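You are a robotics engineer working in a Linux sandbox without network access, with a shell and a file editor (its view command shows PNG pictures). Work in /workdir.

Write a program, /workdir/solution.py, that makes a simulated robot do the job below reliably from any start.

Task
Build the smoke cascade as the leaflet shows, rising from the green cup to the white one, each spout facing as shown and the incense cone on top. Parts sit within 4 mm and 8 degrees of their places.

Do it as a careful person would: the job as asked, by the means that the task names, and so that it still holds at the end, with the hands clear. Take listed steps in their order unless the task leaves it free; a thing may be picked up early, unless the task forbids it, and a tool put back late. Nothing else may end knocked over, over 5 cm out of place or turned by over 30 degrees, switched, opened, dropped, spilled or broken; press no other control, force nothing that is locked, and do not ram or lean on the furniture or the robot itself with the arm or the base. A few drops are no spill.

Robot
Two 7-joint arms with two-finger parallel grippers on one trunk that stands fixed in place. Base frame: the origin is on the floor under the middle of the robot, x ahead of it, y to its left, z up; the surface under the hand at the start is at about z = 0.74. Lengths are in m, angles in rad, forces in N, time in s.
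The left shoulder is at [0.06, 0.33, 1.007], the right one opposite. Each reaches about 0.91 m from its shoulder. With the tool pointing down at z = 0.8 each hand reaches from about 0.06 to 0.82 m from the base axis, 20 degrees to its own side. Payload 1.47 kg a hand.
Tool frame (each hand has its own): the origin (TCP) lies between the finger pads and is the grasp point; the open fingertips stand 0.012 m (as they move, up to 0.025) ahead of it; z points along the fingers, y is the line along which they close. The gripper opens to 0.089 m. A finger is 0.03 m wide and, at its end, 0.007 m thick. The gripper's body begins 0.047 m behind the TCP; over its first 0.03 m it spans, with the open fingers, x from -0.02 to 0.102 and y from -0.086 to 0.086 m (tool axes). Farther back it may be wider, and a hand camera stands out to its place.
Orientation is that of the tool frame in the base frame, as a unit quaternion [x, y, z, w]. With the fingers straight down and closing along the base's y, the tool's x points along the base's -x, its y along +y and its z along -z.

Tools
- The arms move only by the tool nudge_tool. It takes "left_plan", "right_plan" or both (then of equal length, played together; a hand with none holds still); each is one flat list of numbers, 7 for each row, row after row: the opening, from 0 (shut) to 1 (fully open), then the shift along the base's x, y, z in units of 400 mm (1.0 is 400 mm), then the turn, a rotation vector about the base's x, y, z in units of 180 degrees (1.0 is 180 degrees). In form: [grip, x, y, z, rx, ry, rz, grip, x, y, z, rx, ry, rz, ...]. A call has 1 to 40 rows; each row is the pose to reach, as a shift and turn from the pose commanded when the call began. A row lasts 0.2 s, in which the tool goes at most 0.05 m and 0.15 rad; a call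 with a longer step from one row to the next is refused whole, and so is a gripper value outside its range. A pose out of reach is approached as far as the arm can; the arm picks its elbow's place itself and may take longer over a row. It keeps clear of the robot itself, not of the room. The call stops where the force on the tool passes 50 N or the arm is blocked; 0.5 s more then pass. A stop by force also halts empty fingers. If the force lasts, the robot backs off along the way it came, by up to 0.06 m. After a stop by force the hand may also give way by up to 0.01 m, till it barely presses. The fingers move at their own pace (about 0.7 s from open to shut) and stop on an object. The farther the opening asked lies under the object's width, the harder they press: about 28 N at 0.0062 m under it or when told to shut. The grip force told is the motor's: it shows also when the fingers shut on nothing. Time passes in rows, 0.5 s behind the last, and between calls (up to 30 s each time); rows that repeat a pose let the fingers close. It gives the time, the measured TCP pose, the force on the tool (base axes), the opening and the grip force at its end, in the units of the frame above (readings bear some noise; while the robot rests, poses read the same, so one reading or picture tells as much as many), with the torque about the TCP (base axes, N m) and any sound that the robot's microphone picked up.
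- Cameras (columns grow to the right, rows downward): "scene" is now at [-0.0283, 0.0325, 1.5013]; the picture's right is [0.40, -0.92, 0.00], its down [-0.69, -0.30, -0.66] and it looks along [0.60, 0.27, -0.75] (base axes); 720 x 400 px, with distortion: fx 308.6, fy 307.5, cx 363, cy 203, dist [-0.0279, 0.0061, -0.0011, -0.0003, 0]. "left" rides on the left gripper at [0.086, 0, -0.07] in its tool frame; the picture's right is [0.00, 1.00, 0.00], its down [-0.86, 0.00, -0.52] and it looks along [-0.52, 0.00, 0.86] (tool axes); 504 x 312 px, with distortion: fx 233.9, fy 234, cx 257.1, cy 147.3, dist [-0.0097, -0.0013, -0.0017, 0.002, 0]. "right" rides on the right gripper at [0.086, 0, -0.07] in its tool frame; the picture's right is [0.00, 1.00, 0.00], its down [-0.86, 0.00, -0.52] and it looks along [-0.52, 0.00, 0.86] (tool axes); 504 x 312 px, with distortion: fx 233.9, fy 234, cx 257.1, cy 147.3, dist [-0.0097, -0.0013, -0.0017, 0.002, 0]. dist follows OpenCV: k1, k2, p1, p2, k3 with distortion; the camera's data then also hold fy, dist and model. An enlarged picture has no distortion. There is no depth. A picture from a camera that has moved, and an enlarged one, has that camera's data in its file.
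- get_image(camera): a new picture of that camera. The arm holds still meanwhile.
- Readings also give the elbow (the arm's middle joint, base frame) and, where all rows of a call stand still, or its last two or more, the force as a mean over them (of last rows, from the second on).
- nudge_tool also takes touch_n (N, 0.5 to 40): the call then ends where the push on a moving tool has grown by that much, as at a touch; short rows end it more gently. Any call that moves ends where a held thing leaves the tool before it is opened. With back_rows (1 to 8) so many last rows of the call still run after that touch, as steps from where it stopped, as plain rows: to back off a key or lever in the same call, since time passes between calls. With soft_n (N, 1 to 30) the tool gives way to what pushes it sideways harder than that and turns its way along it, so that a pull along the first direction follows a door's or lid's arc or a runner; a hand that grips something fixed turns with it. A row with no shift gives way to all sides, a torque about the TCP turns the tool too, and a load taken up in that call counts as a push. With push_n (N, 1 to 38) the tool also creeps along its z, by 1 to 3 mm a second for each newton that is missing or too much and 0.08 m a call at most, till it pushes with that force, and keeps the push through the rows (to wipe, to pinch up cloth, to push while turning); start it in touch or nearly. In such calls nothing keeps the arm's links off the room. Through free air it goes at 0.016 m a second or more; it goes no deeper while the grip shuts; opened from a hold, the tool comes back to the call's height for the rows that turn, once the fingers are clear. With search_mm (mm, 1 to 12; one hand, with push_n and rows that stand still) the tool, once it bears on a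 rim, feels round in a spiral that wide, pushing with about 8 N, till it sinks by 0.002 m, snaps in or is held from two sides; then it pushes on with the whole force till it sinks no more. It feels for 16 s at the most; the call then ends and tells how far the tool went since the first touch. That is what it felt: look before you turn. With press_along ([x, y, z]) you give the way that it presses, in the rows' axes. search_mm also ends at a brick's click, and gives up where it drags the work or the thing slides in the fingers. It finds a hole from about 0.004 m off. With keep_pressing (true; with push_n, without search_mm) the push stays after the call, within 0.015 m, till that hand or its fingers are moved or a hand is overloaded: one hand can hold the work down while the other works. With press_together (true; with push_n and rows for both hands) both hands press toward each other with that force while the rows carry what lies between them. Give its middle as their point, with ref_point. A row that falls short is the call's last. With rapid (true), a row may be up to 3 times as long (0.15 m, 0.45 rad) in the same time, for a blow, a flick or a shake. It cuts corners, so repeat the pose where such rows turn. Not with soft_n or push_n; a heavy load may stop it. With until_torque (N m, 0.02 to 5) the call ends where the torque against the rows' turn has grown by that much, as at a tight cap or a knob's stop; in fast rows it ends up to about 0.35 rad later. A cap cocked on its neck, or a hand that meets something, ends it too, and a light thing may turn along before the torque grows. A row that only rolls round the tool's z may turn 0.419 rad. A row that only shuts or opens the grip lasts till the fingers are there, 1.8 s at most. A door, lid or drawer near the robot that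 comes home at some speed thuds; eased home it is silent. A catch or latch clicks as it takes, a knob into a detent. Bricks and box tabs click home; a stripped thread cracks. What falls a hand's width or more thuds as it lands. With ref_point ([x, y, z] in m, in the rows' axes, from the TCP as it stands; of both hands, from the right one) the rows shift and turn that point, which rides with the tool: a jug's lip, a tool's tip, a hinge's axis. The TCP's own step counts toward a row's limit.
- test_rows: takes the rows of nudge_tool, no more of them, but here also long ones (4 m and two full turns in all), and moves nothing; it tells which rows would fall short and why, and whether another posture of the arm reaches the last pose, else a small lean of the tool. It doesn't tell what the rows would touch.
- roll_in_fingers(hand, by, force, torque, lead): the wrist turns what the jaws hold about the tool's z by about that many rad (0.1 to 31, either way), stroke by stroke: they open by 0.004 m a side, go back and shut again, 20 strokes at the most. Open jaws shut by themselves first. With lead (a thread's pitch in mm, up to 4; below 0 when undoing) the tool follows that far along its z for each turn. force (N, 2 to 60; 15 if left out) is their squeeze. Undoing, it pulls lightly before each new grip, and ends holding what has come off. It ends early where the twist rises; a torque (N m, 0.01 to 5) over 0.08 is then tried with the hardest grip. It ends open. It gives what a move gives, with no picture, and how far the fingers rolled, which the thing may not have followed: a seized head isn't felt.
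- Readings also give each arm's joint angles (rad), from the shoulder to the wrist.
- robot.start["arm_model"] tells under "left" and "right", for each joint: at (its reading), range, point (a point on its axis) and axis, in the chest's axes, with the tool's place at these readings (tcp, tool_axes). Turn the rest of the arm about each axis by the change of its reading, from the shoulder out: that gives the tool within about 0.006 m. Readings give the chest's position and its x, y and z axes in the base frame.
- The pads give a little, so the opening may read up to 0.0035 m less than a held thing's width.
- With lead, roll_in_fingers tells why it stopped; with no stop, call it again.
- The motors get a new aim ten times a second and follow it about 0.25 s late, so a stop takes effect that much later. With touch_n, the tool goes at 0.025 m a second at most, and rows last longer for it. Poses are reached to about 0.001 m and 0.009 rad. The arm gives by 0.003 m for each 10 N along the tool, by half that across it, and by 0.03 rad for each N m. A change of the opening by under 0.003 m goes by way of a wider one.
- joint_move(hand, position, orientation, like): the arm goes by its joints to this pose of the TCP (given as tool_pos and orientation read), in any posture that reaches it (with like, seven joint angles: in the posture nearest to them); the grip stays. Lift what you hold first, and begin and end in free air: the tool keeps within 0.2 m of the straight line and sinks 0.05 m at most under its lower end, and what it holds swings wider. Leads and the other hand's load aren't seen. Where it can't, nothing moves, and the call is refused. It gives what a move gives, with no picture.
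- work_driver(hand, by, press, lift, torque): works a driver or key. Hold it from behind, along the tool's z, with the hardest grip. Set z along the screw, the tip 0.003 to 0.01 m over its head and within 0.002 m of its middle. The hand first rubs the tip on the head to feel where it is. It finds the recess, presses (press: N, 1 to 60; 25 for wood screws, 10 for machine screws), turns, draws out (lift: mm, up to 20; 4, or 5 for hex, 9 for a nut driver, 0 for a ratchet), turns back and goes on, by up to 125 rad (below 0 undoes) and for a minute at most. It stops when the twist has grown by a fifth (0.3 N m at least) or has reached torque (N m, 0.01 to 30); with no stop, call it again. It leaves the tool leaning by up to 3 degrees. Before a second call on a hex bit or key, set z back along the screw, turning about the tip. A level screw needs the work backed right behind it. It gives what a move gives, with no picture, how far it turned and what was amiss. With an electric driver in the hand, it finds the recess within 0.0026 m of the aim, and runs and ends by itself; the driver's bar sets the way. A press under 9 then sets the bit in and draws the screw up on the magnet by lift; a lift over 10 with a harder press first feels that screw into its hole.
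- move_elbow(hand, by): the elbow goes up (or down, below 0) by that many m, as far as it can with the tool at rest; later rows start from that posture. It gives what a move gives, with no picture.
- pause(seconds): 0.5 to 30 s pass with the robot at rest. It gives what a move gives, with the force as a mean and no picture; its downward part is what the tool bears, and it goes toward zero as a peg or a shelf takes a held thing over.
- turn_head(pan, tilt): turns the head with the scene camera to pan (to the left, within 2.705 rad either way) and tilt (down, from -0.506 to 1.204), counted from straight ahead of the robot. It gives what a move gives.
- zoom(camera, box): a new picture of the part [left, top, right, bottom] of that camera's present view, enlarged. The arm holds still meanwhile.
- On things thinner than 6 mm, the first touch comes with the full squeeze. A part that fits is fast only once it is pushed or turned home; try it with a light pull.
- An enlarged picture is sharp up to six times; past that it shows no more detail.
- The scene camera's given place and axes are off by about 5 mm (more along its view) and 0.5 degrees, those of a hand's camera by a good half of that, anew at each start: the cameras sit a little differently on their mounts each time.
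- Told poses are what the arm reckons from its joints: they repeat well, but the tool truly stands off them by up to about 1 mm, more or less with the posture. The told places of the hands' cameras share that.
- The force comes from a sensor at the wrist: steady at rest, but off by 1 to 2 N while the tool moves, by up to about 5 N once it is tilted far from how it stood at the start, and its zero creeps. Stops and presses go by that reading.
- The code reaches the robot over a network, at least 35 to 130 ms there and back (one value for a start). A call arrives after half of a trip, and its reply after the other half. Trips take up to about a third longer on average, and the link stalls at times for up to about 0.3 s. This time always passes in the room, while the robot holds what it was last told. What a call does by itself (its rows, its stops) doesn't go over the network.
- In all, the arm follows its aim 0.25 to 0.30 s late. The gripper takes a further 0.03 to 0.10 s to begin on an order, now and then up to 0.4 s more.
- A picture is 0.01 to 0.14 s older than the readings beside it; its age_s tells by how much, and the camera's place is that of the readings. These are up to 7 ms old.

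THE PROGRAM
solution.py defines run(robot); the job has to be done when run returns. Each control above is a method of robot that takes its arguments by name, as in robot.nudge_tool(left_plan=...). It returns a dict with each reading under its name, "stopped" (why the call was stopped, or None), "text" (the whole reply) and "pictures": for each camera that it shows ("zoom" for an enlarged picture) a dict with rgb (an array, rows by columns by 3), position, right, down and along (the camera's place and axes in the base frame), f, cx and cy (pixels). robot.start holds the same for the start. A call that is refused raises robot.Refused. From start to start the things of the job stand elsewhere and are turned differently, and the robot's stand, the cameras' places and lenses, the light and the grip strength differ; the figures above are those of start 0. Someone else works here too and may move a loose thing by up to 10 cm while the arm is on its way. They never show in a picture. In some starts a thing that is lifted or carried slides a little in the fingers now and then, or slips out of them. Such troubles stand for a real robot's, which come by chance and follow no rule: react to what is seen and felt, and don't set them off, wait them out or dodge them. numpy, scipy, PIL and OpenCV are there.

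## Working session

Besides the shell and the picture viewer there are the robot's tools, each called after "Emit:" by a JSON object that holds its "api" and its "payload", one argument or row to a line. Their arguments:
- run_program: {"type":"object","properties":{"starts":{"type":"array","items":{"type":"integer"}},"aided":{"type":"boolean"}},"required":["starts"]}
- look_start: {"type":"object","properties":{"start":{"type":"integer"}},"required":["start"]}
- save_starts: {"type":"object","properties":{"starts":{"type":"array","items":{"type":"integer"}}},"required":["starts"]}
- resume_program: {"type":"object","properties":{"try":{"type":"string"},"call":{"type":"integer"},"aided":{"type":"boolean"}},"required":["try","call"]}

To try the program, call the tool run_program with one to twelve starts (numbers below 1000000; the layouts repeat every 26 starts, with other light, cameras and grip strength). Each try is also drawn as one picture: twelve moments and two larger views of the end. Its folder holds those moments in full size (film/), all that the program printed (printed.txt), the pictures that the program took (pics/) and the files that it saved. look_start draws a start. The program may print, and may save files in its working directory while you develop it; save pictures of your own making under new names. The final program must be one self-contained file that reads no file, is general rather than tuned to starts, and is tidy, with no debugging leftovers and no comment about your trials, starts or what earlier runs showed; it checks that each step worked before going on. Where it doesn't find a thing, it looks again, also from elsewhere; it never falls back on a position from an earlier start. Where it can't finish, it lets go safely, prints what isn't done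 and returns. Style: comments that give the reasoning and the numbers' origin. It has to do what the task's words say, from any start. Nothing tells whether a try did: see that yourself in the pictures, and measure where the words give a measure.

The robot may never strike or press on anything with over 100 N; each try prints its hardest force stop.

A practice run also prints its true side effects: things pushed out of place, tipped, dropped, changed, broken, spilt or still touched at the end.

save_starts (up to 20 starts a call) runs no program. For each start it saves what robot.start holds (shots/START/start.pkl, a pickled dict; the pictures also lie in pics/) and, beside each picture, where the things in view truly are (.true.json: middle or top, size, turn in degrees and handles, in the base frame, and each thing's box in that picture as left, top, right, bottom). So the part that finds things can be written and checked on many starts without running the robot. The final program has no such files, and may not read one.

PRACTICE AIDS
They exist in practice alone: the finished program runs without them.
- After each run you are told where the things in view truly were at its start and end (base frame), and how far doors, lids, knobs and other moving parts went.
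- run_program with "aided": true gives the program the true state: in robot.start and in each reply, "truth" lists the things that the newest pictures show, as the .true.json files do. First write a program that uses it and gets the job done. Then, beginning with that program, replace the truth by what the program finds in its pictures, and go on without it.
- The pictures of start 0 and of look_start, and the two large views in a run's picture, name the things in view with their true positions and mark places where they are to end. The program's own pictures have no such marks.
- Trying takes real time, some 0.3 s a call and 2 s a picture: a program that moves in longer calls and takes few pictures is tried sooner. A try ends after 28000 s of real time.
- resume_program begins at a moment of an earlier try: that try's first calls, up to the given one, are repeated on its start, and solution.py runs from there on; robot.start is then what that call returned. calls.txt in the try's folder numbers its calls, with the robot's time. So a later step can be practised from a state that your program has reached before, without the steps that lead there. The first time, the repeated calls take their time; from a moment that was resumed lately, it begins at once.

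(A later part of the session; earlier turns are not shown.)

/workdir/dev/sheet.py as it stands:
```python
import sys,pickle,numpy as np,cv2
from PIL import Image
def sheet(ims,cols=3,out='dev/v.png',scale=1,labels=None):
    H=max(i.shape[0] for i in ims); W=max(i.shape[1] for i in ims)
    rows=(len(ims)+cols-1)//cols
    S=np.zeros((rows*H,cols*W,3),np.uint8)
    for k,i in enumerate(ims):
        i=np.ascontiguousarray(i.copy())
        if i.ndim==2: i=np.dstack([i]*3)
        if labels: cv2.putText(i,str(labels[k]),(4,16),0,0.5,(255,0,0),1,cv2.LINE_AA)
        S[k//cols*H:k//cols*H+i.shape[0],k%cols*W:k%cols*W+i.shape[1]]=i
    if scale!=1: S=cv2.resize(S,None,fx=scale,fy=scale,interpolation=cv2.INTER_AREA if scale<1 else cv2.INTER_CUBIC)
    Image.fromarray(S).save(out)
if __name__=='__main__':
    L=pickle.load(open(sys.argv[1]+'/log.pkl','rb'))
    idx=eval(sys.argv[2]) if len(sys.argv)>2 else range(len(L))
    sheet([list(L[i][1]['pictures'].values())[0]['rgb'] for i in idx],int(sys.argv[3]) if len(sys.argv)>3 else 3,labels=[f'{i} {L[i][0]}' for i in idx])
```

View /workdir/dev/v.png

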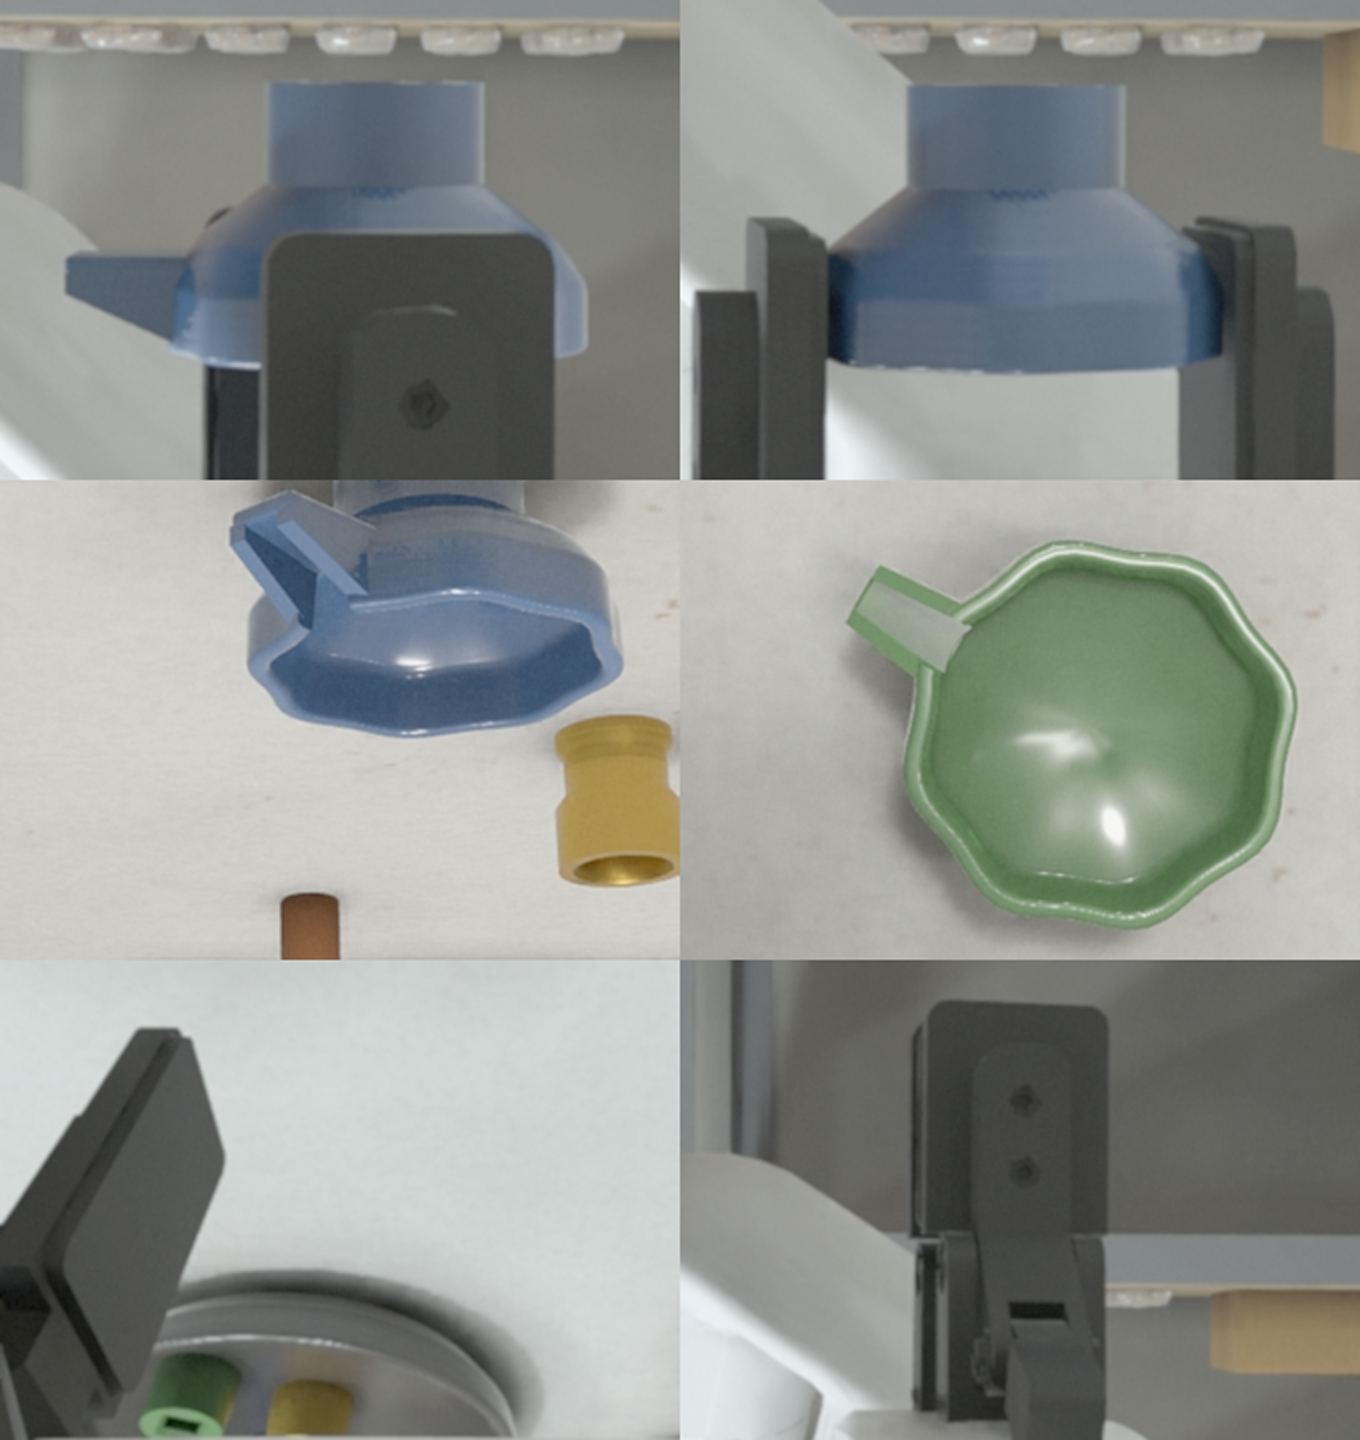

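```bash
cd /workdir; cat > dev/geo.py <<'E'
import itertools
import re

import cv2
import numpy as np
from scipy.spatial.transform import Rotation

MM = 0.001
DEG = np.pi / 180
UP = np.array([0.0, 0.0, 1.0])


# ---------------------------------------------------------------- poses (4 x 4)

def pose(shift=(0, 0, 0), turn=(0, 0, 0)):
    """A pose from a position and a rotation vector."""
    T = np.eye(4)
    T[:3, :3] = cv2.Rodrigues(np.array(turn, float))[0]
    T[:3, 3] = shift
    return T


def upright(x, y, z, yaw=0.0):
    return pose((x, y, z), (0, 0, yaw))


def inv(T):
    I = np.eye(4)
    I[:3, :3] = T[:3, :3].T
    I[:3, 3] = -T[:3, :3].T @ T[:3, 3]
    return I


def apply(T, points):
    return np.asarray(points) @ T[:3, :3].T + T[:3, 3]


def shifted(T, by):
    T = T.copy()
    T[:3, 3] += by
    return T


def turned(T, turn, about):
    """T turned by a rotation vector about a point, both in the base frame."""
    return pose(about, turn) @ pose(-np.asarray(about)) @ T


def turn_between(A, B):
    """The rotation vector, in base axes, that takes A's orientation to B's."""
    return Rotation.from_matrix(B[:3, :3] @ A[:3, :3].T).as_rotvec()


def swing(a, b):
    """The shortest rotation vector that takes direction a to direction b."""
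    axis = np.cross(a, b)
    return unit(axis) * np.arctan2(norm(axis), np.dot(a, b))


def yaw_of(T):
    return np.arctan2(T[1, 0] - T[0, 1], T[0, 0] + T[1, 1])


def lean_of(T):
    return np.arccos(np.clip(T[2, 2], -1, 1))


def wrap(angle, period=2 * np.pi):
    return (angle + period / 2) % period - period / 2


def norm(v):
    return np.linalg.norm(v, axis=-1)


def unit(v):
    return v / np.maximum(norm(v), 1e-12)[..., None]


def grid(*axes):
    return np.stack(np.meshgrid(*axes, indexing="ij"), -1).reshape(-1, len(axes))


# ---------------------------------------------------------------- meshes

class Mesh:
    """Skins stretched over stacks of rings (given in mm), and lines drawn on them."""

    def __init__(self, stacks, lines=()):
        vertices, faces, count = [], [], 0
        for stack in stacks:
            stack = np.array(stack, float)
            index = count + np.arange(stack[..., 0].size).reshape(stack.shape[:2])
            a, b = index[:-1], np.roll(index, -1, 1)[:-1]
            d, c = index[1:], np.roll(index, -1, 1)[1:]
            faces += [np.stack(t, -1).reshape(-1, 3) for t in ((a, b, c), (a, c, d))]
            vertices.append(stack.reshape(-1, 3))
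            count += index.size
        lines = np.array(lines, float).reshape(-1, 3)
        self.V = np.vstack(vertices + [lines]) * MM
        self.F = np.vstack(faces)
        self.lines = count + np.arange(len(lines)).reshape(-1, 2)
        corners = self.V[self.F]
        cross = np.cross(corners[:, 1] - corners[:, 0], corners[:, 2] - corners[:, 0])
        self.area = norm(cross) / 2
        self.normal = cross / np.maximum(2 * self.area, 1e-30)[:, None]
        self.centre = corners.mean(1)
        # After sorting, the two faces that share an edge follow each other.
        ends = np.sort(self.F[:, [0, 1, 1, 2, 2, 0]].reshape(-1, 2), 1)
        order = np.lexsort(ends.T)
        pair = np.flatnonzero((ends[order[1:]] == ends[order[:-1]]).all(1))
        self.edges = ends[order[pair]]
        self.sides = np.stack([order[pair] // 3, order[pair + 1] // 3], 1)
        self.crease = self.normal[self.sides].prod(1).sum(1) < np.cos(40 * DEG)

    def hides(self, eye, points):
        """Which of the points this mesh covers as seen from eye (all in its own frame)."""
        front = ((eye - self.centre) * self.normal).sum(1) > 0
        a, b, c = (self.V[self.F[front, k]] - eye for k in range(3))
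        rays = points - eye
        hit = np.ones((len(rays), len(a)), bool)
        for p, q in ((a, b), (b, c), (c, a)):
            hit &= rays @ np.cross(p, q).T <= 0
        ray, face = np.nonzero(hit)
        normal = self.normal[front][face]
        share = (normal * a[face]).sum(1) / ((normal * rays[ray]).sum(1) - 1e-15)
        hidden = np.zeros(len(rays), bool)
        hidden[ray[(share > 0) & ((1 - share) * norm(rays[ray]) > 0.4 * MM)]] = True
        return hidden


def circle(radius, z, n=32, x=0.0, y=0.0, lobes=0.0):
    """A ring; lobes is the depth of the eight scallops of a cup's rim, as a share of radius."""
    a = np.arange(n) * 2 * np.pi / n
    r = max(radius, 0.01) * (1 - lobes * (1 - np.cos(8 * a)) / 2)
    return np.stack([x + r * np.cos(a), y + r * np.sin(a), np.full(n, float(z))], 1)


def square(half, z, n=32, x=0.0, y=0.0):
    ring = circle(1, 0, n)
    return ring / np.abs(ring).max(1, keepdims=True) * half + [x, y, z]


def oblong(a, b, z, cut=0.01, steps=2):
    """A ring of half sides a and b whose corners are cut, or with more steps rounded."""
    t = (np.arange(4)[:, None] + np.linspace(0, 1, steps)).ravel() * np.pi / 2
    sx, sy = np.repeat([1, -1, -1, 1], steps), np.repeat([1, 1, -1, -1], steps)
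    return np.stack([sx * (a - cut) + cut * np.cos(t), sy * (b - cut) + cut * np.sin(t),
                     np.full(len(t), float(z))], 1)


def capped(rings):
    def shrunk(ring):
        return ring.mean(0) + (ring - ring.mean(0)) * 1e-3
    rings = [np.array(ring, float) for ring in rings]
    return [shrunk(rings[0])] + rings + [shrunk(rings[-1])]


def block(x0, x1, y0, y1, z0, z1):
    return capped([[(x0, y0, z), (x1, y0, z), (x1, y1, z), (x0, y1, z)] for z in (z0, z1)])


def lathe(profile, n=32):
    return [circle(r, z, n) for r, z in profile]


def loop(points):
    return [(p, q) for p, q in zip(points, np.roll(points, -1, 0))]

E
cat > dev/fitlib.py <<'E'
# development: fit model dimensions and camera mounts to pictures
import sys,pickle
sys.path.insert(0,'/workdir/dev')
from geo import *
from sheet import sheet
from scipy.optimize import least_squares
np.set_printoptions(precision=3,suppress=True,linewidth=200)
MOUNT=pose((0.086,0,-0.0703))
al=unit(np.array([-0.517,0,0.856])); rt=np.array([0,1.,0]); MOUNT[:3,:3]=np.stack([rt,np.cross(al,rt),al],1)
class V:
    def __init__(s,r,h=None):
        pic=list(r['pictures'].values())[0]; s.r=r; s.rgb=pic['rgb']; s.f=pic['f']; s.c=np.array([pic['cx'],pic['cy']])
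        R=np.stack([pic['right'],pic['down'],pic['along']],1); u,_,vt=np.linalg.svd(R)
        s.T=np.eye(4); s.T[:3,:3]=u@vt; s.T[:3,3]=pic['position']; s.told=s.T.copy()
        s.img=cv2.GaussianBlur(s.rgb.astype(np.float32),(0,0),0.7)
    def proj(s,P,T=None):
        q=apply(inv(s.T if T is None else T),P); return q[...,:2]/q[...,2:]*s.f+s.c
def load(run): return pickle.load(open(f'/workdir/runs/{run}/log.pkl','rb'))
def outline(m,T,v,spacing=3,occ=(),sil=False):
    eye=apply(inv(T),v.T[:3,3])
    front=(((eye-m.centre)*m.normal).sum(1)>0)[m.sides]
    E=np.vstack([m.edges[(front[:,0]!=front[:,1])|(m.crease&front.any(1)&(not sil))],m.lines])
    L=norm(np.diff(v.proj(apply(T,m.V[E])),axis=1)[:,0]); L=np.minimum(L,2000); cum=np.cumsum(L)
    s=np.arange(spacing/2,cum[-1],spacing); k=np.searchsorted(cum,s); t=1-(cum[k]-s)/L[k]
    E=E[k]; P=m.V[E[:,0]]*(1-t[:,None])+m.V[E[:,1]]*t[:,None]
    uv=v.proj(apply(T,P)); H,W=v.rgb.shape[:2]
    ok=(uv>3).all(1)&(uv<[W-4,H-4]).all(1)
    E,t,P,uv=E[ok],t[ok],P[ok],uv[ok]
    d=unit(v.proj(apply(T,m.V[E[:,1]]))-v.proj(apply(T,m.V[E[:,0]]))); n=np.stack([d[:,1],-d[:,0]],1)
    ok=~m.hides(eye,P)
    for mo,To in occ: ok&=~mo.hides(apply(inv(To),v.T[:3,3]),apply(inv(To)@T,P))
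    return E[ok],t[ok],uv[ok],n[ok]
def measure(v,uv,n,L):
    s=np.arange(-L-1,L+1.01,0.5); tg=np.stack([-n[:,1],n[:,0]],1)
    prof=0
    for k in(-1.5,0,1.5):
        q=(uv[:,None]+n[:,None]*s[None,:,None]+tg[:,None]*k).astype(np.float32)
        prof=prof+cv2.remap(v.img,q[...,0],q[...,1],cv2.INTER_CUBIC,borderMode=cv2.BORDER_REPLICATE)/3
    g=norm(prof[:,2:]-prof[:,:-2])/np.sqrt(3); s=s[1:-1]
    pk=(g[:,1:-1]>=g[:,2:])&(g[:,1:-1]>g[:,:-2])
    sc=np.where(pk,np.minimum(g[:,1:-1],10)*np.exp(-0.5*(s[1:-1]/(0.8*L))**2),0)
    j=sc.argmax(1)+1; i=np.arange(len(uv))
    a,b,c=g[i,j-1],g[i,j],g[i,j+1]
    off=s[j]+0.5*np.clip(0.5*(a-c)/(a-2*b+c-1e-9),-1,1)
    w=np.where(sc.max(1)>0,b*b/(b*b+9),0)*(b>1.5)
    return uv+n*off[:,None],w
def draw(v,items,k=2,gamma=0.8):
    im=cv2.resize((255*(v.rgb/255.)**gamma).astype(np.uint8),None,fx=k,fy=k,interpolation=cv2.INTER_CUBIC)
    for m,T in items:
        for p in outline(m,T,v,3,[o for o in items if o[0] is not m])[2]:
            cv2.circle(im,tuple(np.round(((p+0.5)*k-0.5)*16).astype(int)),12,(255,0,0),-1,cv2.LINE_AA,4)
    return im
def fit(views,build,P,Ls=(12,8,5,3,2,2),sil=False,occ=None,verbose=True,keep=None):
    """P: name -> [value, prior sigma]; build(p)-> (per view: camera pose, list of (mesh,T))"""
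    names=[k for k in P if P[k][1]>0]; x0=np.array([P[k][0] for k in names],float); sg=np.array([P[k][1] for k in names],float); x=x0.copy()
    def par(x): return {**{k:P[k][0] for k in P},**dict(zip(names,x))}
    for L in Ls:
        C=[]
        for i,(v,(Tc,items)) in enumerate(zip(views,build(par(x)))):
            v.T=Tc
            for j,(m,T) in enumerate(items):
                E,t,uv,n=outline(m,T,v,3,[o for o in items if o[0] is not m]+(occ(v) if occ else []),sil)
                if keep:
                    k=keep(v,m,E,t,uv,n); E,t,uv,n=E[k],t[k],uv[k],n[k]
                if len(E): C.append((i,j,E,t,n,*measure(v,uv,n,L)))
        def res(x):
            B=build(par(x)); out=[]
            for i,j,E,t,n,q,w in C:
                m,T=B[i][1][j]
                out.append(((views[i].proj(apply(T,m.V[E[:,0]]*(1-t[:,None])+m.V[E[:,1]]*t[:,None]),B[i][0])-q)*n).sum(1))
            return np.concatenate(out)
        w0=np.concatenate([c[-1] for c in C])
        r0=res(x); J=np.stack([(res(x+np.eye(len(x))[k]*0.01)-r0)/0.01 for k in range(len(x))],1); dx=np.zeros(len(x))
        for it in range(8):
            r=r0+J@dx; w=w0/(1+(r/(0.25*L))**2)**(1 if it else 0)/0.25
            A=J.T@(J*w[:,None])+np.diag(1/sg**2); dx=dx-np.linalg.solve(A,J.T@(w*r)+(x+dx-x0)/sg**2)
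        x=x+dx
    r=res(x); 
    if verbose:
        print('n',len(r),'median |r|',np.median(np.abs(r[w0>0.3])),'inliers',np.mean((np.abs(r)<1)&(w0>0.3)))
        sd=np.sqrt(np.diag(np.linalg.inv(A)))
        print('  '.join(f'{k}={a:.2f}({b:.2f})' for k,a,b in zip(names,x,sd) if not k.startswith('_')))
    B=build(par(x))
    for v,(Tc,_) in zip(views,B): v.T=Tc
    return par(x),B
def mount(p,pre='m'): return pose(np.array([p[pre+k] for k in 'xyz'])*MM,np.array([p[pre+'r'+k] for k in 'xyz'])*DEG)
def mountP(pre='m',s=3,a=0.3): return {**{pre+k:[0,s] for k in 'xyz'},**{pre+'r'+k:[0,a] for k in 'xyz'}}
E
cat > dev/fit_basin.py <<'E'
from fitlib import *
vs=[V(r) for t,r in load('008_start1') if t=='basin']
def basin(p):
    st=[]
    for k in range(4):
        x,y=p[f'x{k}'],p[f'y{k}']; z=p['z']
        st.append([circle(p['rb'],4,32,x,y),circle(p['r'],z,32,x,y),square(p['so'],z,32,x,y),square(p['si'],z-p['ch'],32,x,y),square(p['si'],z-16,32,x,y)])
    return Mesh(st)
P=dict(X=[533,5],Y=[76,5],A=[177,2],z=[26,2],r=[13,2],rb=[15,2],so=[8,2],si=[6.3,2],ch=[2,2],x0=[40,5],y0=[-20,5],x1=[0,0],y1=[-20,5],x2=[0,5],y2=[20,0],x3=[-40,5],y3=[20,5],**mountP())
def build(p):
    m=basin(p); T=upright(p['X']*MM,p['Y']*MM,0.74,p['A']*DEG)
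    return [(v.told@mount(p)@mount(p,f'_{i}') if f'_{i}x' in p else v.told@mount(p),[(m,T)]) for i,v in enumerate(vs)]
p,B=fit(vs,build,P,(20,14,8,5,3,2,2))
for k in P: P[k][0]=p[k]
for i in range(len(vs)): P.update(mountP(f'_{i}',0.5,0.08))
p,B=fit(vs,build,P,(3,2,2))
for i in range(len(vs)): print(np.array([p[f'_{i}{k}'] for k in ('x','y','z','rx','ry','rz')]))
sheet([draw(v,b[1]) for v,b in zip(vs,B)][:4],2,'/workdir/dev/v.png')
E
cd dev; time python3 fit_basin.py
```

```text
n 5796 median |r| 0.6333850039930027 inliers 0.31176673567977914
X=533.65(0.03)  Y=74.23(0.21)  A=176.78(0.15)  z=26.60(0.03)  r=11.40(0.12)  rb=15.31(0.12)  so=7.50(0.08)  si=7.51(0.08)  ch=-0.06(0.03)  x0=40.94(0.42)  y0=-19.22(0.40)  y1=-19.14(0.40)  x2=0.05(0.05)  x3=-38.29(0.39)  y3=19.50(0.06)  mx=2.61(0.21)  my=5.92(0.16)  mz=9.64(1.93)  mrx=1.49(0.04)  mry=-0.14(0.07)  mrz=-0.34(0.12)
n 4148 median |r| 0.5530720589263187 inliers 0.3073770491803279
X=533.78(0.21)  Y=74.27(0.39)  A=176.39(0.21)  z=26.21(0.78)  r=11.53(0.18)  rb=15.70(0.21)  so=7.45(0.12)  si=7.85(0.13)  ch=-0.28(1.79)  x0=40.89(0.63)  y0=-19.32(0.61)  y1=-19.13(0.61)  x2=0.14(0.07)  x3=-38.87(0.60)  y3=19.91(0.07)  mx=2.72(0.39)  my=6.14(0.44)  mz=9.99(2.87)  mrx=1.57(0.07)  mry=-0.17(0.11)  mrz=0.11(0.17)
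[-0.004  0.354  0.372  0.068  0.048 -0.13 ]
[ 0.137 -0.216 -0.233 -0.038 -0.027  0.133]
[-0.049 -0.267  0.562  0.06   0.098 -0.083]
[-0.084 -0.151  0.121 -0.047 -0.005  0.082]
[-0.278  0.228 -0.269 -0.031  0.019 -0.208]
[ 0.216  0.074  0.23  -0.01  -0.118  0.108]
[ 0.066 -0.016 -0.773  0.004 -0.017  0.13 ]
real	0m2.326s
user	0m3.371s
sys	0m0.136s
```

View /workdir/dev/v.png

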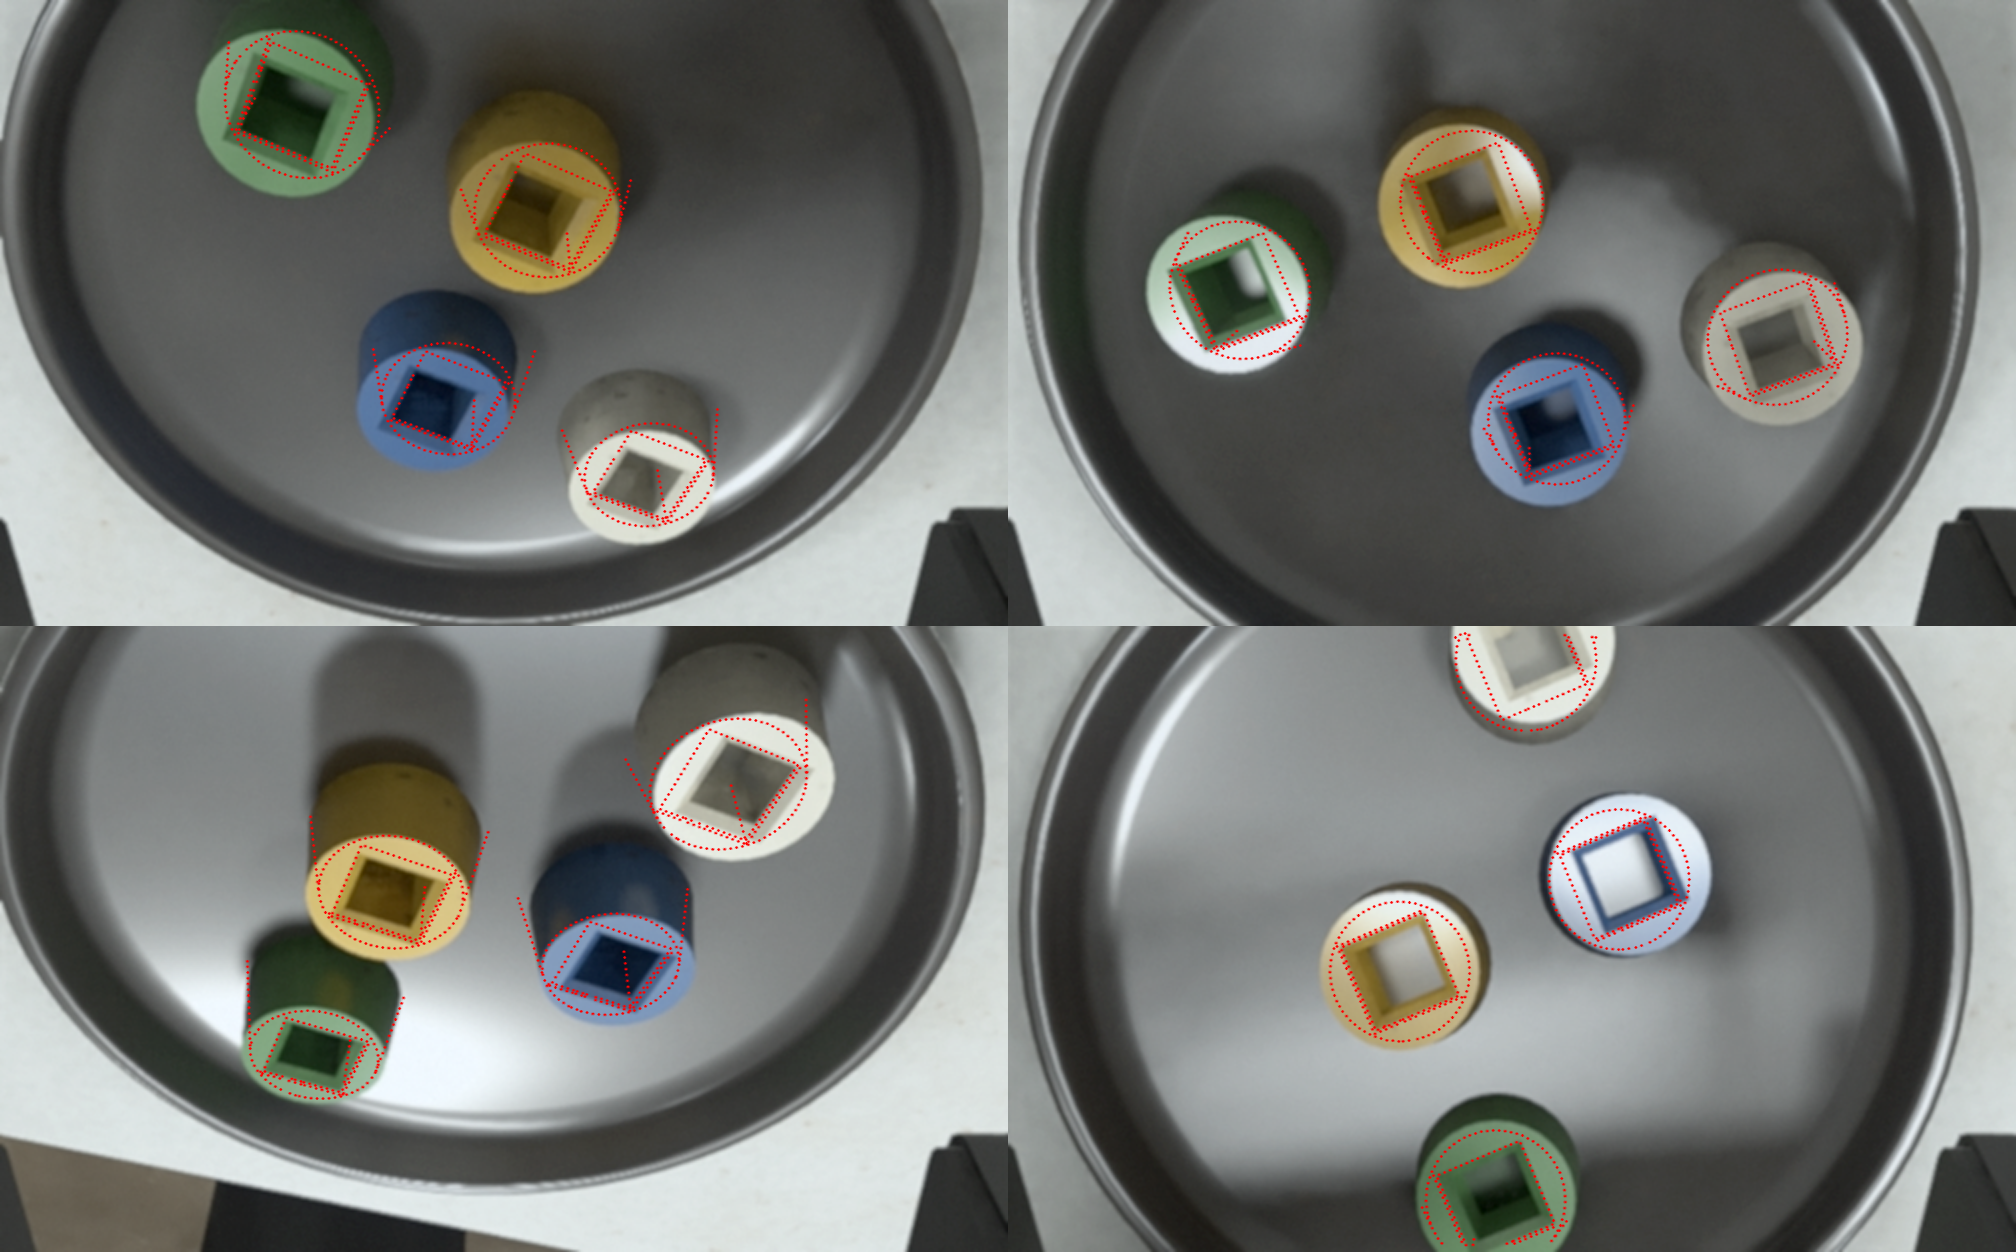

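```bash
cd /workdir/dev; cat >> fitlib.py <<'E'
def field(v,blur=1.0):
    gx=cv2.Sobel(v.img,cv2.CV_32F,1,0)/8; gy=cv2.Sobel(v.img,cv2.CV_32F,0,1)/8
    xx,yy,xy=(gx*gx).mean(2),(gy*gy).mean(2),(gx*gy).mean(2)
    e=xx+yy+2.5**2
    return cv2.GaussianBlur(np.dstack([(xx-yy)/e,2*xy/e]),(0,0),blur)
def shift(v,m,T,R=30,sil=False):
    E,t,uv,n=outline(m,T,v,3,sil=sil); F=np.pad(field(v),((R,R),(R,R),(0,0)))
    d=np.stack([n[:,0]**2-n[:,1]**2,2*n[:,0]*n[:,1]],1); S=0
    for (x,y),dd in zip(np.round(uv).astype(int),d): S=S+F[y:y+2*R+1,x:x+2*R+1]@dd
    k=np.unravel_index(S.argmax(),S.shape); return np.array([k[1]-R,k[0]-R]),S.max()/len(uv)
def init(vs,build,P,free,R=30,sil=False):
    p={k:P[k][0] for k in P}; C=[]
    for i,(v,(Tc,items)) in enumerate(zip(vs,build(p))):
        v.T=Tc
        for j,(m,T) in enumerate(items):
            s,sc=shift(v,m,T,R,sil); c=m.V.mean(0); C.append((i,j,c,v.proj(apply(T,c))+s))
    x0=np.array([p[k] for k in free],float)
    def res(x):
        B=build({**p,**dict(zip(free,x))})
        return np.concatenate([vs[i].proj(apply(B[i][1][j][1],c),B[i][0])-q for i,j,c,q in C]+[(x-x0)/[P[k][1] for k in free]])
    r=least_squares(res,x0,loss='soft_l1',diff_step=None)
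    print('init',r.x,np.abs(r.fun).max())
    for k,x in zip(free,r.x): P[k][0]=x
E
python3 - <<'E'
s=open('fit_basin.py').read()
s=s.replace("p,B=fit(vs,build,P,(20,14,8,5,3,2,2))","init(vs,build,P,['X','Y','mx','my','mz'])\np,B=fit(vs,build,P,(4,3,3,2,2))").replace("rb=[15,2]","rb=[14,2]").replace("[draw(v,b[1]) for v,b in zip(vs,B)][:4],2","[draw(v,b[1],1.5) for v,b in zip(vs,B)][:2],2")
open('fit_basin.py','w').write(s)
E
python3 fit_basin.py
```

```text
init [532.887  73.181   3.602   1.065  -0.73 ] 9.616837479047291
n 5939 median |r| 0.45610926809604324 inliers 0.4362687321097828
X=532.64(0.03)  Y=72.59(0.21)  A=176.91(0.13)  z=27.89(0.03)  r=13.49(0.13)  rb=12.93(0.13)  so=7.62(0.07)  si=5.91(0.06)  ch=1.72(0.03)  x0=39.79(0.37)  y0=-20.46(0.38)  y1=-20.42(0.37)  x2=0.10(0.05)  x3=-39.86(0.37)  y3=19.23(0.06)  mx=4.06(0.21)  my=-1.24(0.13)  mz=4.73(1.81)  mrx=-0.83(0.04)  mry=-0.21(0.06)  mrz=-0.49(0.10)
n 5935 median |r| 0.2764354890274737 inliers 0.47026116259477674
X=532.80(0.21)  Y=72.33(0.41)  A=176.89(0.19)  z=27.56(0.78)  r=13.46(0.20)  rb=12.94(0.21)  so=7.61(0.11)  si=5.89(0.09)  ch=1.81(0.04)  x0=40.16(0.60)  y0=-20.67(0.61)  y1=-20.58(0.61)  x2=0.09(0.05)  x3=-39.61(0.60)  y3=19.28(0.05)  mx=3.63(0.39)  my=-0.01(0.43)  mz=5.24(2.86)  mrx=-0.41(0.05)  mry=-0.09(0.10)  mrz=-0.44(0.16)
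[-0.164 -0.267 -0.248 -0.005  0.021  0.034]
[0.131 0.18  0.503 0.027 0.023 0.095]
[ 0.272  0.147 -0.138  0.08   0.001  0.017]
[-0.072 -0.138 -0.83  -0.025  0.036 -0.14 ]
[ 0.061 -0.192  0.984 -0.028 -0.042  0.038]
[-0.03   0.348 -0.258  0.047 -0.021 -0.053]
[-0.21  -0.044  0.001 -0.067 -0.011  0.014]
```

View /workdir/dev/v.png

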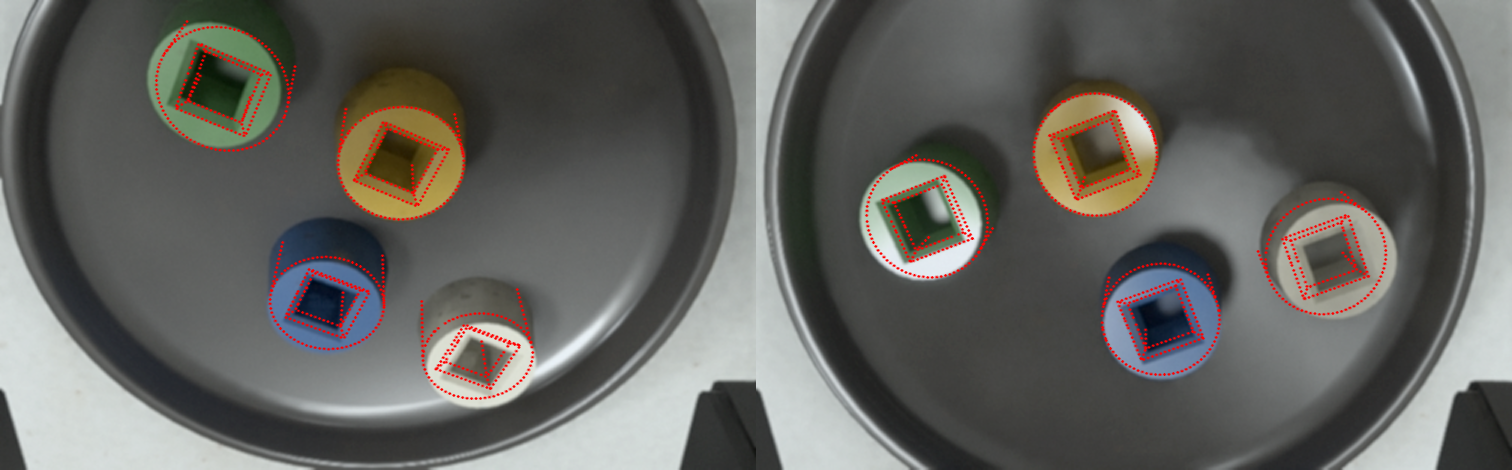

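```bash
cd /workdir/dev; sed -i 's/z=\[26,2\]/z=[26,0.2]/; s/x0=\[40,5\],y0=\[-20,5\],x1=\[0,0\],y1=\[-20,5\],x2=\[0,5\],y2=\[20,0\],x3=\[-40,5\],y3=\[20,5\]/x0=[42,5],y0=[-21,5],x1=[0,0],y1=[-21,5],x2=[0,5],y2=[21,0],x3=[-42,5],y3=[21,5]/; s/r=\[13,2\],rb=\[14,2\]/r=[14,2],rb=[15,2]/' fit_basin.py; python3 fit_basin.py
```

```text
init [532.619  71.972   3.369   0.903  -0.759] 2.445812731670543
n 5908 median |r| 0.26178254710707827 inliers 0.8403859174001355
X=532.61(0.02)  Y=72.29(0.17)  A=176.68(0.09)  z=27.84(0.02)  r=13.38(0.10)  rb=15.36(0.10)  so=7.57(0.05)  si=5.87(0.04)  ch=1.80(0.02)  x0=41.61(0.30)  y0=-20.69(0.30)  y1=-20.60(0.30)  x2=0.08(0.04)  x3=-41.55(0.30)  y3=21.10(0.04)  mx=3.41(0.13)  my=0.82(0.08)  mz=6.11(1.38)  mrx=-0.22(0.02)  mry=-0.03(0.04)  mrz=-0.21(0.06)
n 5905 median |r| 0.11801493862857573 inliers 0.9114309906858594
X=532.82(0.20)  Y=72.30(0.41)  A=176.56(0.15)  z=27.87(0.19)  r=13.37(0.20)  rb=15.37(0.20)  so=7.58(0.11)  si=5.86(0.09)  ch=1.80(0.03)  x0=41.62(0.62)  y0=-20.65(0.62)  y1=-20.59(0.62)  x2=0.05(0.04)  x3=-41.55(0.62)  y3=21.05(0.04)  mx=3.77(0.32)  my=0.69(0.23)  mz=6.19(2.86)  mrx=-0.24(0.04)  mry=-0.15(0.08)  mrz=-0.17(0.13)
[ 0.016 -0.368  0.188 -0.018  0.01  -0.007]
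[ 0.168  0.126 -0.077  0.047  0.034  0.032]
[ 0.022 -0.162  0.371 -0.027  0.039  0.018]
[ 0.016  0.03   0.001  0.053 -0.03   0.009]
[ 0.024 -0.002 -0.128  0.008 -0.042 -0.008]
[-0.095  0.411 -0.103  0.045 -0.002 -0.011]
[-0.142 -0.038 -0.25  -0.11  -0.016 -0.03 ]
```

View /workdir/dev/v.png

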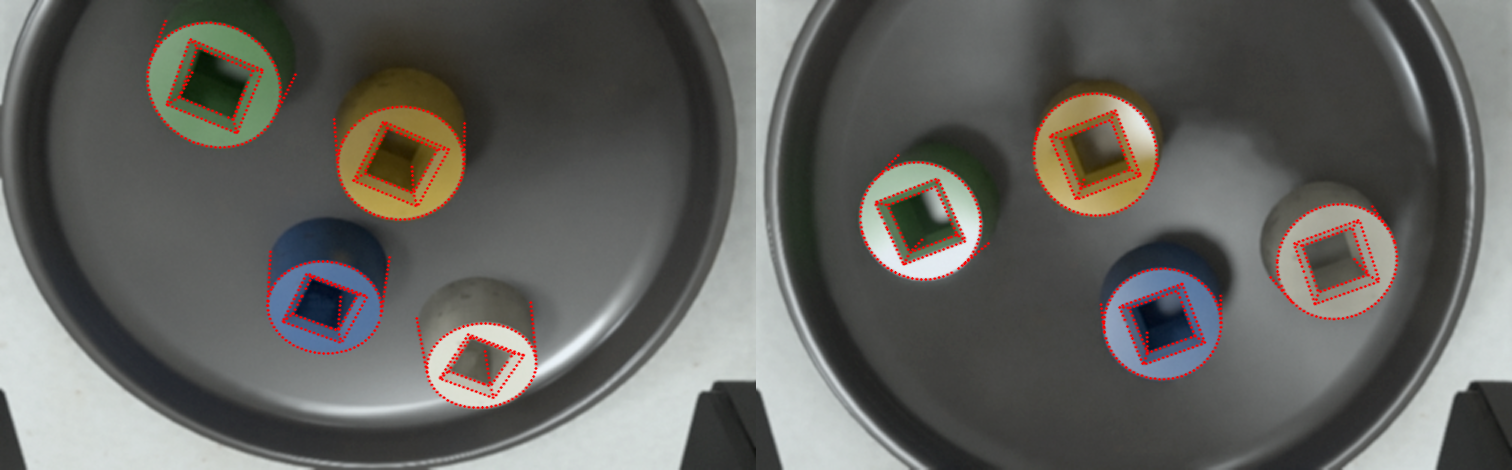

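```bash
cd /workdir; cat > dev/mot0.py <<'E'
import pickle,time
DOWN=pose(turn=(0,np.pi,0))
MOUNT=pose((0.086,0,-0.0703))
al=unit(np.array([-0.517,0,0.856])); rt=np.array([0,1.,0]); MOUNT[:3,:3]=np.stack([rt,np.cross(al,rt),al],1)
def tool(p,yaw,tilt=0): return pose(p,(0,0,yaw))@pose(turn=(0,-tilt,0))@DOWN
def split(T):
    lean=swing(-UP,T[:3,2]); return lean,yaw_of(pose(turn=-lean)@T@DOWN)
class B:
    def __init__(s,robot):
        s.robot=robot; s.r=robot.start; s.log=[]; s.grip={h:min(1,s.r[h+'_width']/0.0888) for h in('left','right')}
        s.S={'left':np.array([0.06,0.33,1.007]),'right':np.array([0.06,-0.33,1.007])}; s.sg={'left':-1,'right':1}
    def T(s,h):
        T=pose(s.r[h+'_tool_pos']); T[:3,:3]=Rotation.from_quat(s.r[h+'_orientation']).as_matrix(); return T
    def kin(s,h,T):
        z=T[:3,2]; d=T[:3,3]-0.247*z-s.S[h]; u=unit(d-(d@z)*z)
        return 0.649-norm(d-0.076*u),np.arctan2(-u@T[:3,1],u@T[:3,0])
    def path(s,h,T,step=0.045,astep=0.14):
        A=s.T(h); j=s.r[h+'_joint angles'][6]*s.sg[h]; r0=j+wrap(s.kin(h,A)[1]-j); r1=s.kin(h,T)[1]
        az=lambda X:np.arctan2(*(X[:3,3]-s.S[h])[1::-1])
        (l0,y0),(l1,y1)=split(A),split(T); want=az(T)-az(A)-(r1-r0); dy=want+wrap(y1-y0-want)
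        n=max(1,int(np.ceil(max(norm(T[:3,3]-A[:3,3])/step,np.hypot(dy,norm(l1-l0))*1.03/astep))))
        return [pose(A[:3,3]+(T[:3,3]-A[:3,3])*t,l0+(l1-l0)*t)@pose(turn=(0,0,y0+dy*t))@DOWN for t in np.arange(1,n+1)/n]
    def rows(s,h,P):
        A=s.T(h); return [float(x) for X in P for x in (s.grip[h],*((X[:3,3]-A[:3,3])/0.4),*(turn_between(A,X)/np.pi))]
    def go(s,h,T=None,grip=None,hold=0,step=0.045,quiet=False,**kw):
        if grip is not None: s.grip[h]=grip
        T=s.T(h) if T is None else T
        P=s.path(h,T,step)+[T]*hold
        for i in range(0,len(P),38):
            s.r=s.robot.nudge_tool(**{h+'_plan':s.rows(h,P[i:i+38])},**kw)
            if s.r['stopped']: break
        M=s.T(h); e=(M[:3,3]-T[:3,3])*1000
        if not quiet or s.r['stopped'] or norm(e)>2: print('go',h,np.round(T[:3,3],4),'err',np.round(e,1),np.round(turn_between(T,M)/DEG,1),s.r['stopped'],'F',s.r[h+'_wrist_force'],'w',s.r[h+'_width'],s.r[h+'_gripper_force'],'t',s.r['time'],'kin',np.round(s.kin(h,T),3),s.r[h+'_joint angles'],[l for l in s.r['text'].split('\n') if 'sound' in l or 'hear' in l])
        return s.r
    def view_pose(s,target,dist,yaw,tilt,dv=0):
        T=tool((0,0,0),yaw,tilt); return shifted(T,np.array(target)-apply(T@MOUNT,(0,dv*dist,dist)))
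    def zoom_at(s,h,P,radius,tag=None):
        c=s.robot.start['pictures'][h]; H,W=c['rgb'].shape[:2]; q=apply(inv(s.T(h)@MOUNT),P)
        k=np.clip(H/2/(c['f']*radius/q[2]),1,6); w,hh=W/2/k,H/2/k
        u=np.clip(q[0]/q[2]*c['f']+c['cx'],w,W-w); v=np.clip(q[1]/q[2]*c['f']+c['cy'],hh,H-hh)
        return s.zoom(h,[u-w,v-hh,u+w,v+hh],tag)
    def zoom(s,h,box,tag=None):
        r=s.robot.zoom(camera=h,box=[float(b) for b in box]); r['hand']=h; r['state']=s.r; s.log.append((tag,r)); return r
    def save(s): pickle.dump(s.log,open('log.pkl','wb'))
E
cat dev/geo.py dev/mot0.py - > solution.py <<'E'
def run(robot):
    t0=time.time()
    b=B(robot); tr={t['name'].split()[0]:t for t in robot.start['truth']}
    print(robot.test_rows(right_plan=[1, 0, 0, 0, 0, 0, -0.7, 1, 0, 0, 0, 0, 0, 0.6, 1, 0, 0, 0, 0, 0, 0.1])['text'])
    b.go('right',tool((0.28,-0.5,1.08),-2.0)); b.go('left',tool((0.28,0.5,1.08),2.0))
    for box in ([150,70,430,226],[330,70,610,226],[230,160,510,316],[270,60,450,160]): r=b.zoom('scene',box,'scene')
    print(r.keys())
    for h,names in (('right',['blue','green','brass','incense']),('left',['yellow','white','longest'])):
        for n in names+['black']:
            c=np.array(tr[n]['centre']); az=np.arctan2(*(c-b.S[h])[1::-1])
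            if n=='longest': c=np.array([0.687,0.244,0.79])
            views=[(0.5,0.3,0.19),(1.5,0,0.24),(-1.5,0,0.19),(-0.5,0.5,0.2),(-0.6,-0.3,0.3)]
            if n in('white','incense','yellow'): views=[(0.5,0.3,0.2),(1.2,0.1,0.26),(-1.2,0.1,0.22),(-0.4,0.2,0.33)]
            if n=='longest': views=[(0.5,0.3,0.25),(1.2,0.1,0.28),(-1.2,0.1,0.28),(-0.4,0.4,0.24)]
            if n=='black': views=[(0.5,0.3,0.19),(1.5,0,0.35),(2.5,-0.3,0.17),(-2.5,0,0.3),(-1.5,0.2,0.2),(-0.5,0,0.36)]
            for dy,tilt,d in views:
                T=b.view_pose(c,d,az+dy,tilt)
                if b.kin(h,T)[0]<0.003: print('skip',n,dy); continue
                U=shifted(b.T(h),[0,0,max(0,0.9-b.T(h)[2,3])])
                if U[2,3]>b.T(h)[2,3]+0.01 and n in('longest','white','yellow'): b.go(h,U,quiet=True)
                if n in('longest','white','yellow') and T[2,3]<0.9: b.go(h,shifted(T,[0,0,0.9-T[2,3]]),quiet=True)
                b.go(h,T,hold=1)
                b.zoom_at(h,c,{'black':0.09,'longest':0.1,'brass':0.02,'incense':0.02}.get(n,0.04),n)
            b.go(h,shifted(b.T(h),[0,0,max(0,0.93-b.T(h)[2,3])]),quiet=True)
        b.go(h,tool((0.53,0.33 if h=='left' else -0.22,0.83),-1.5 if h=='left' else 2.5))
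        for g in (1,0.6,0.3,0.14):
            b.go(h,grip=g,hold=3,quiet=True); b.zoom(h,[130,130,385,288],'fingers')
        b.go(h,tool((0.28,0.5 if h=='left' else -0.5,1.08),2.0 if h=='left' else -2.0),grip=1)
    b.save(); print('real',time.time()-t0)
E
```

```text
(no output)
```

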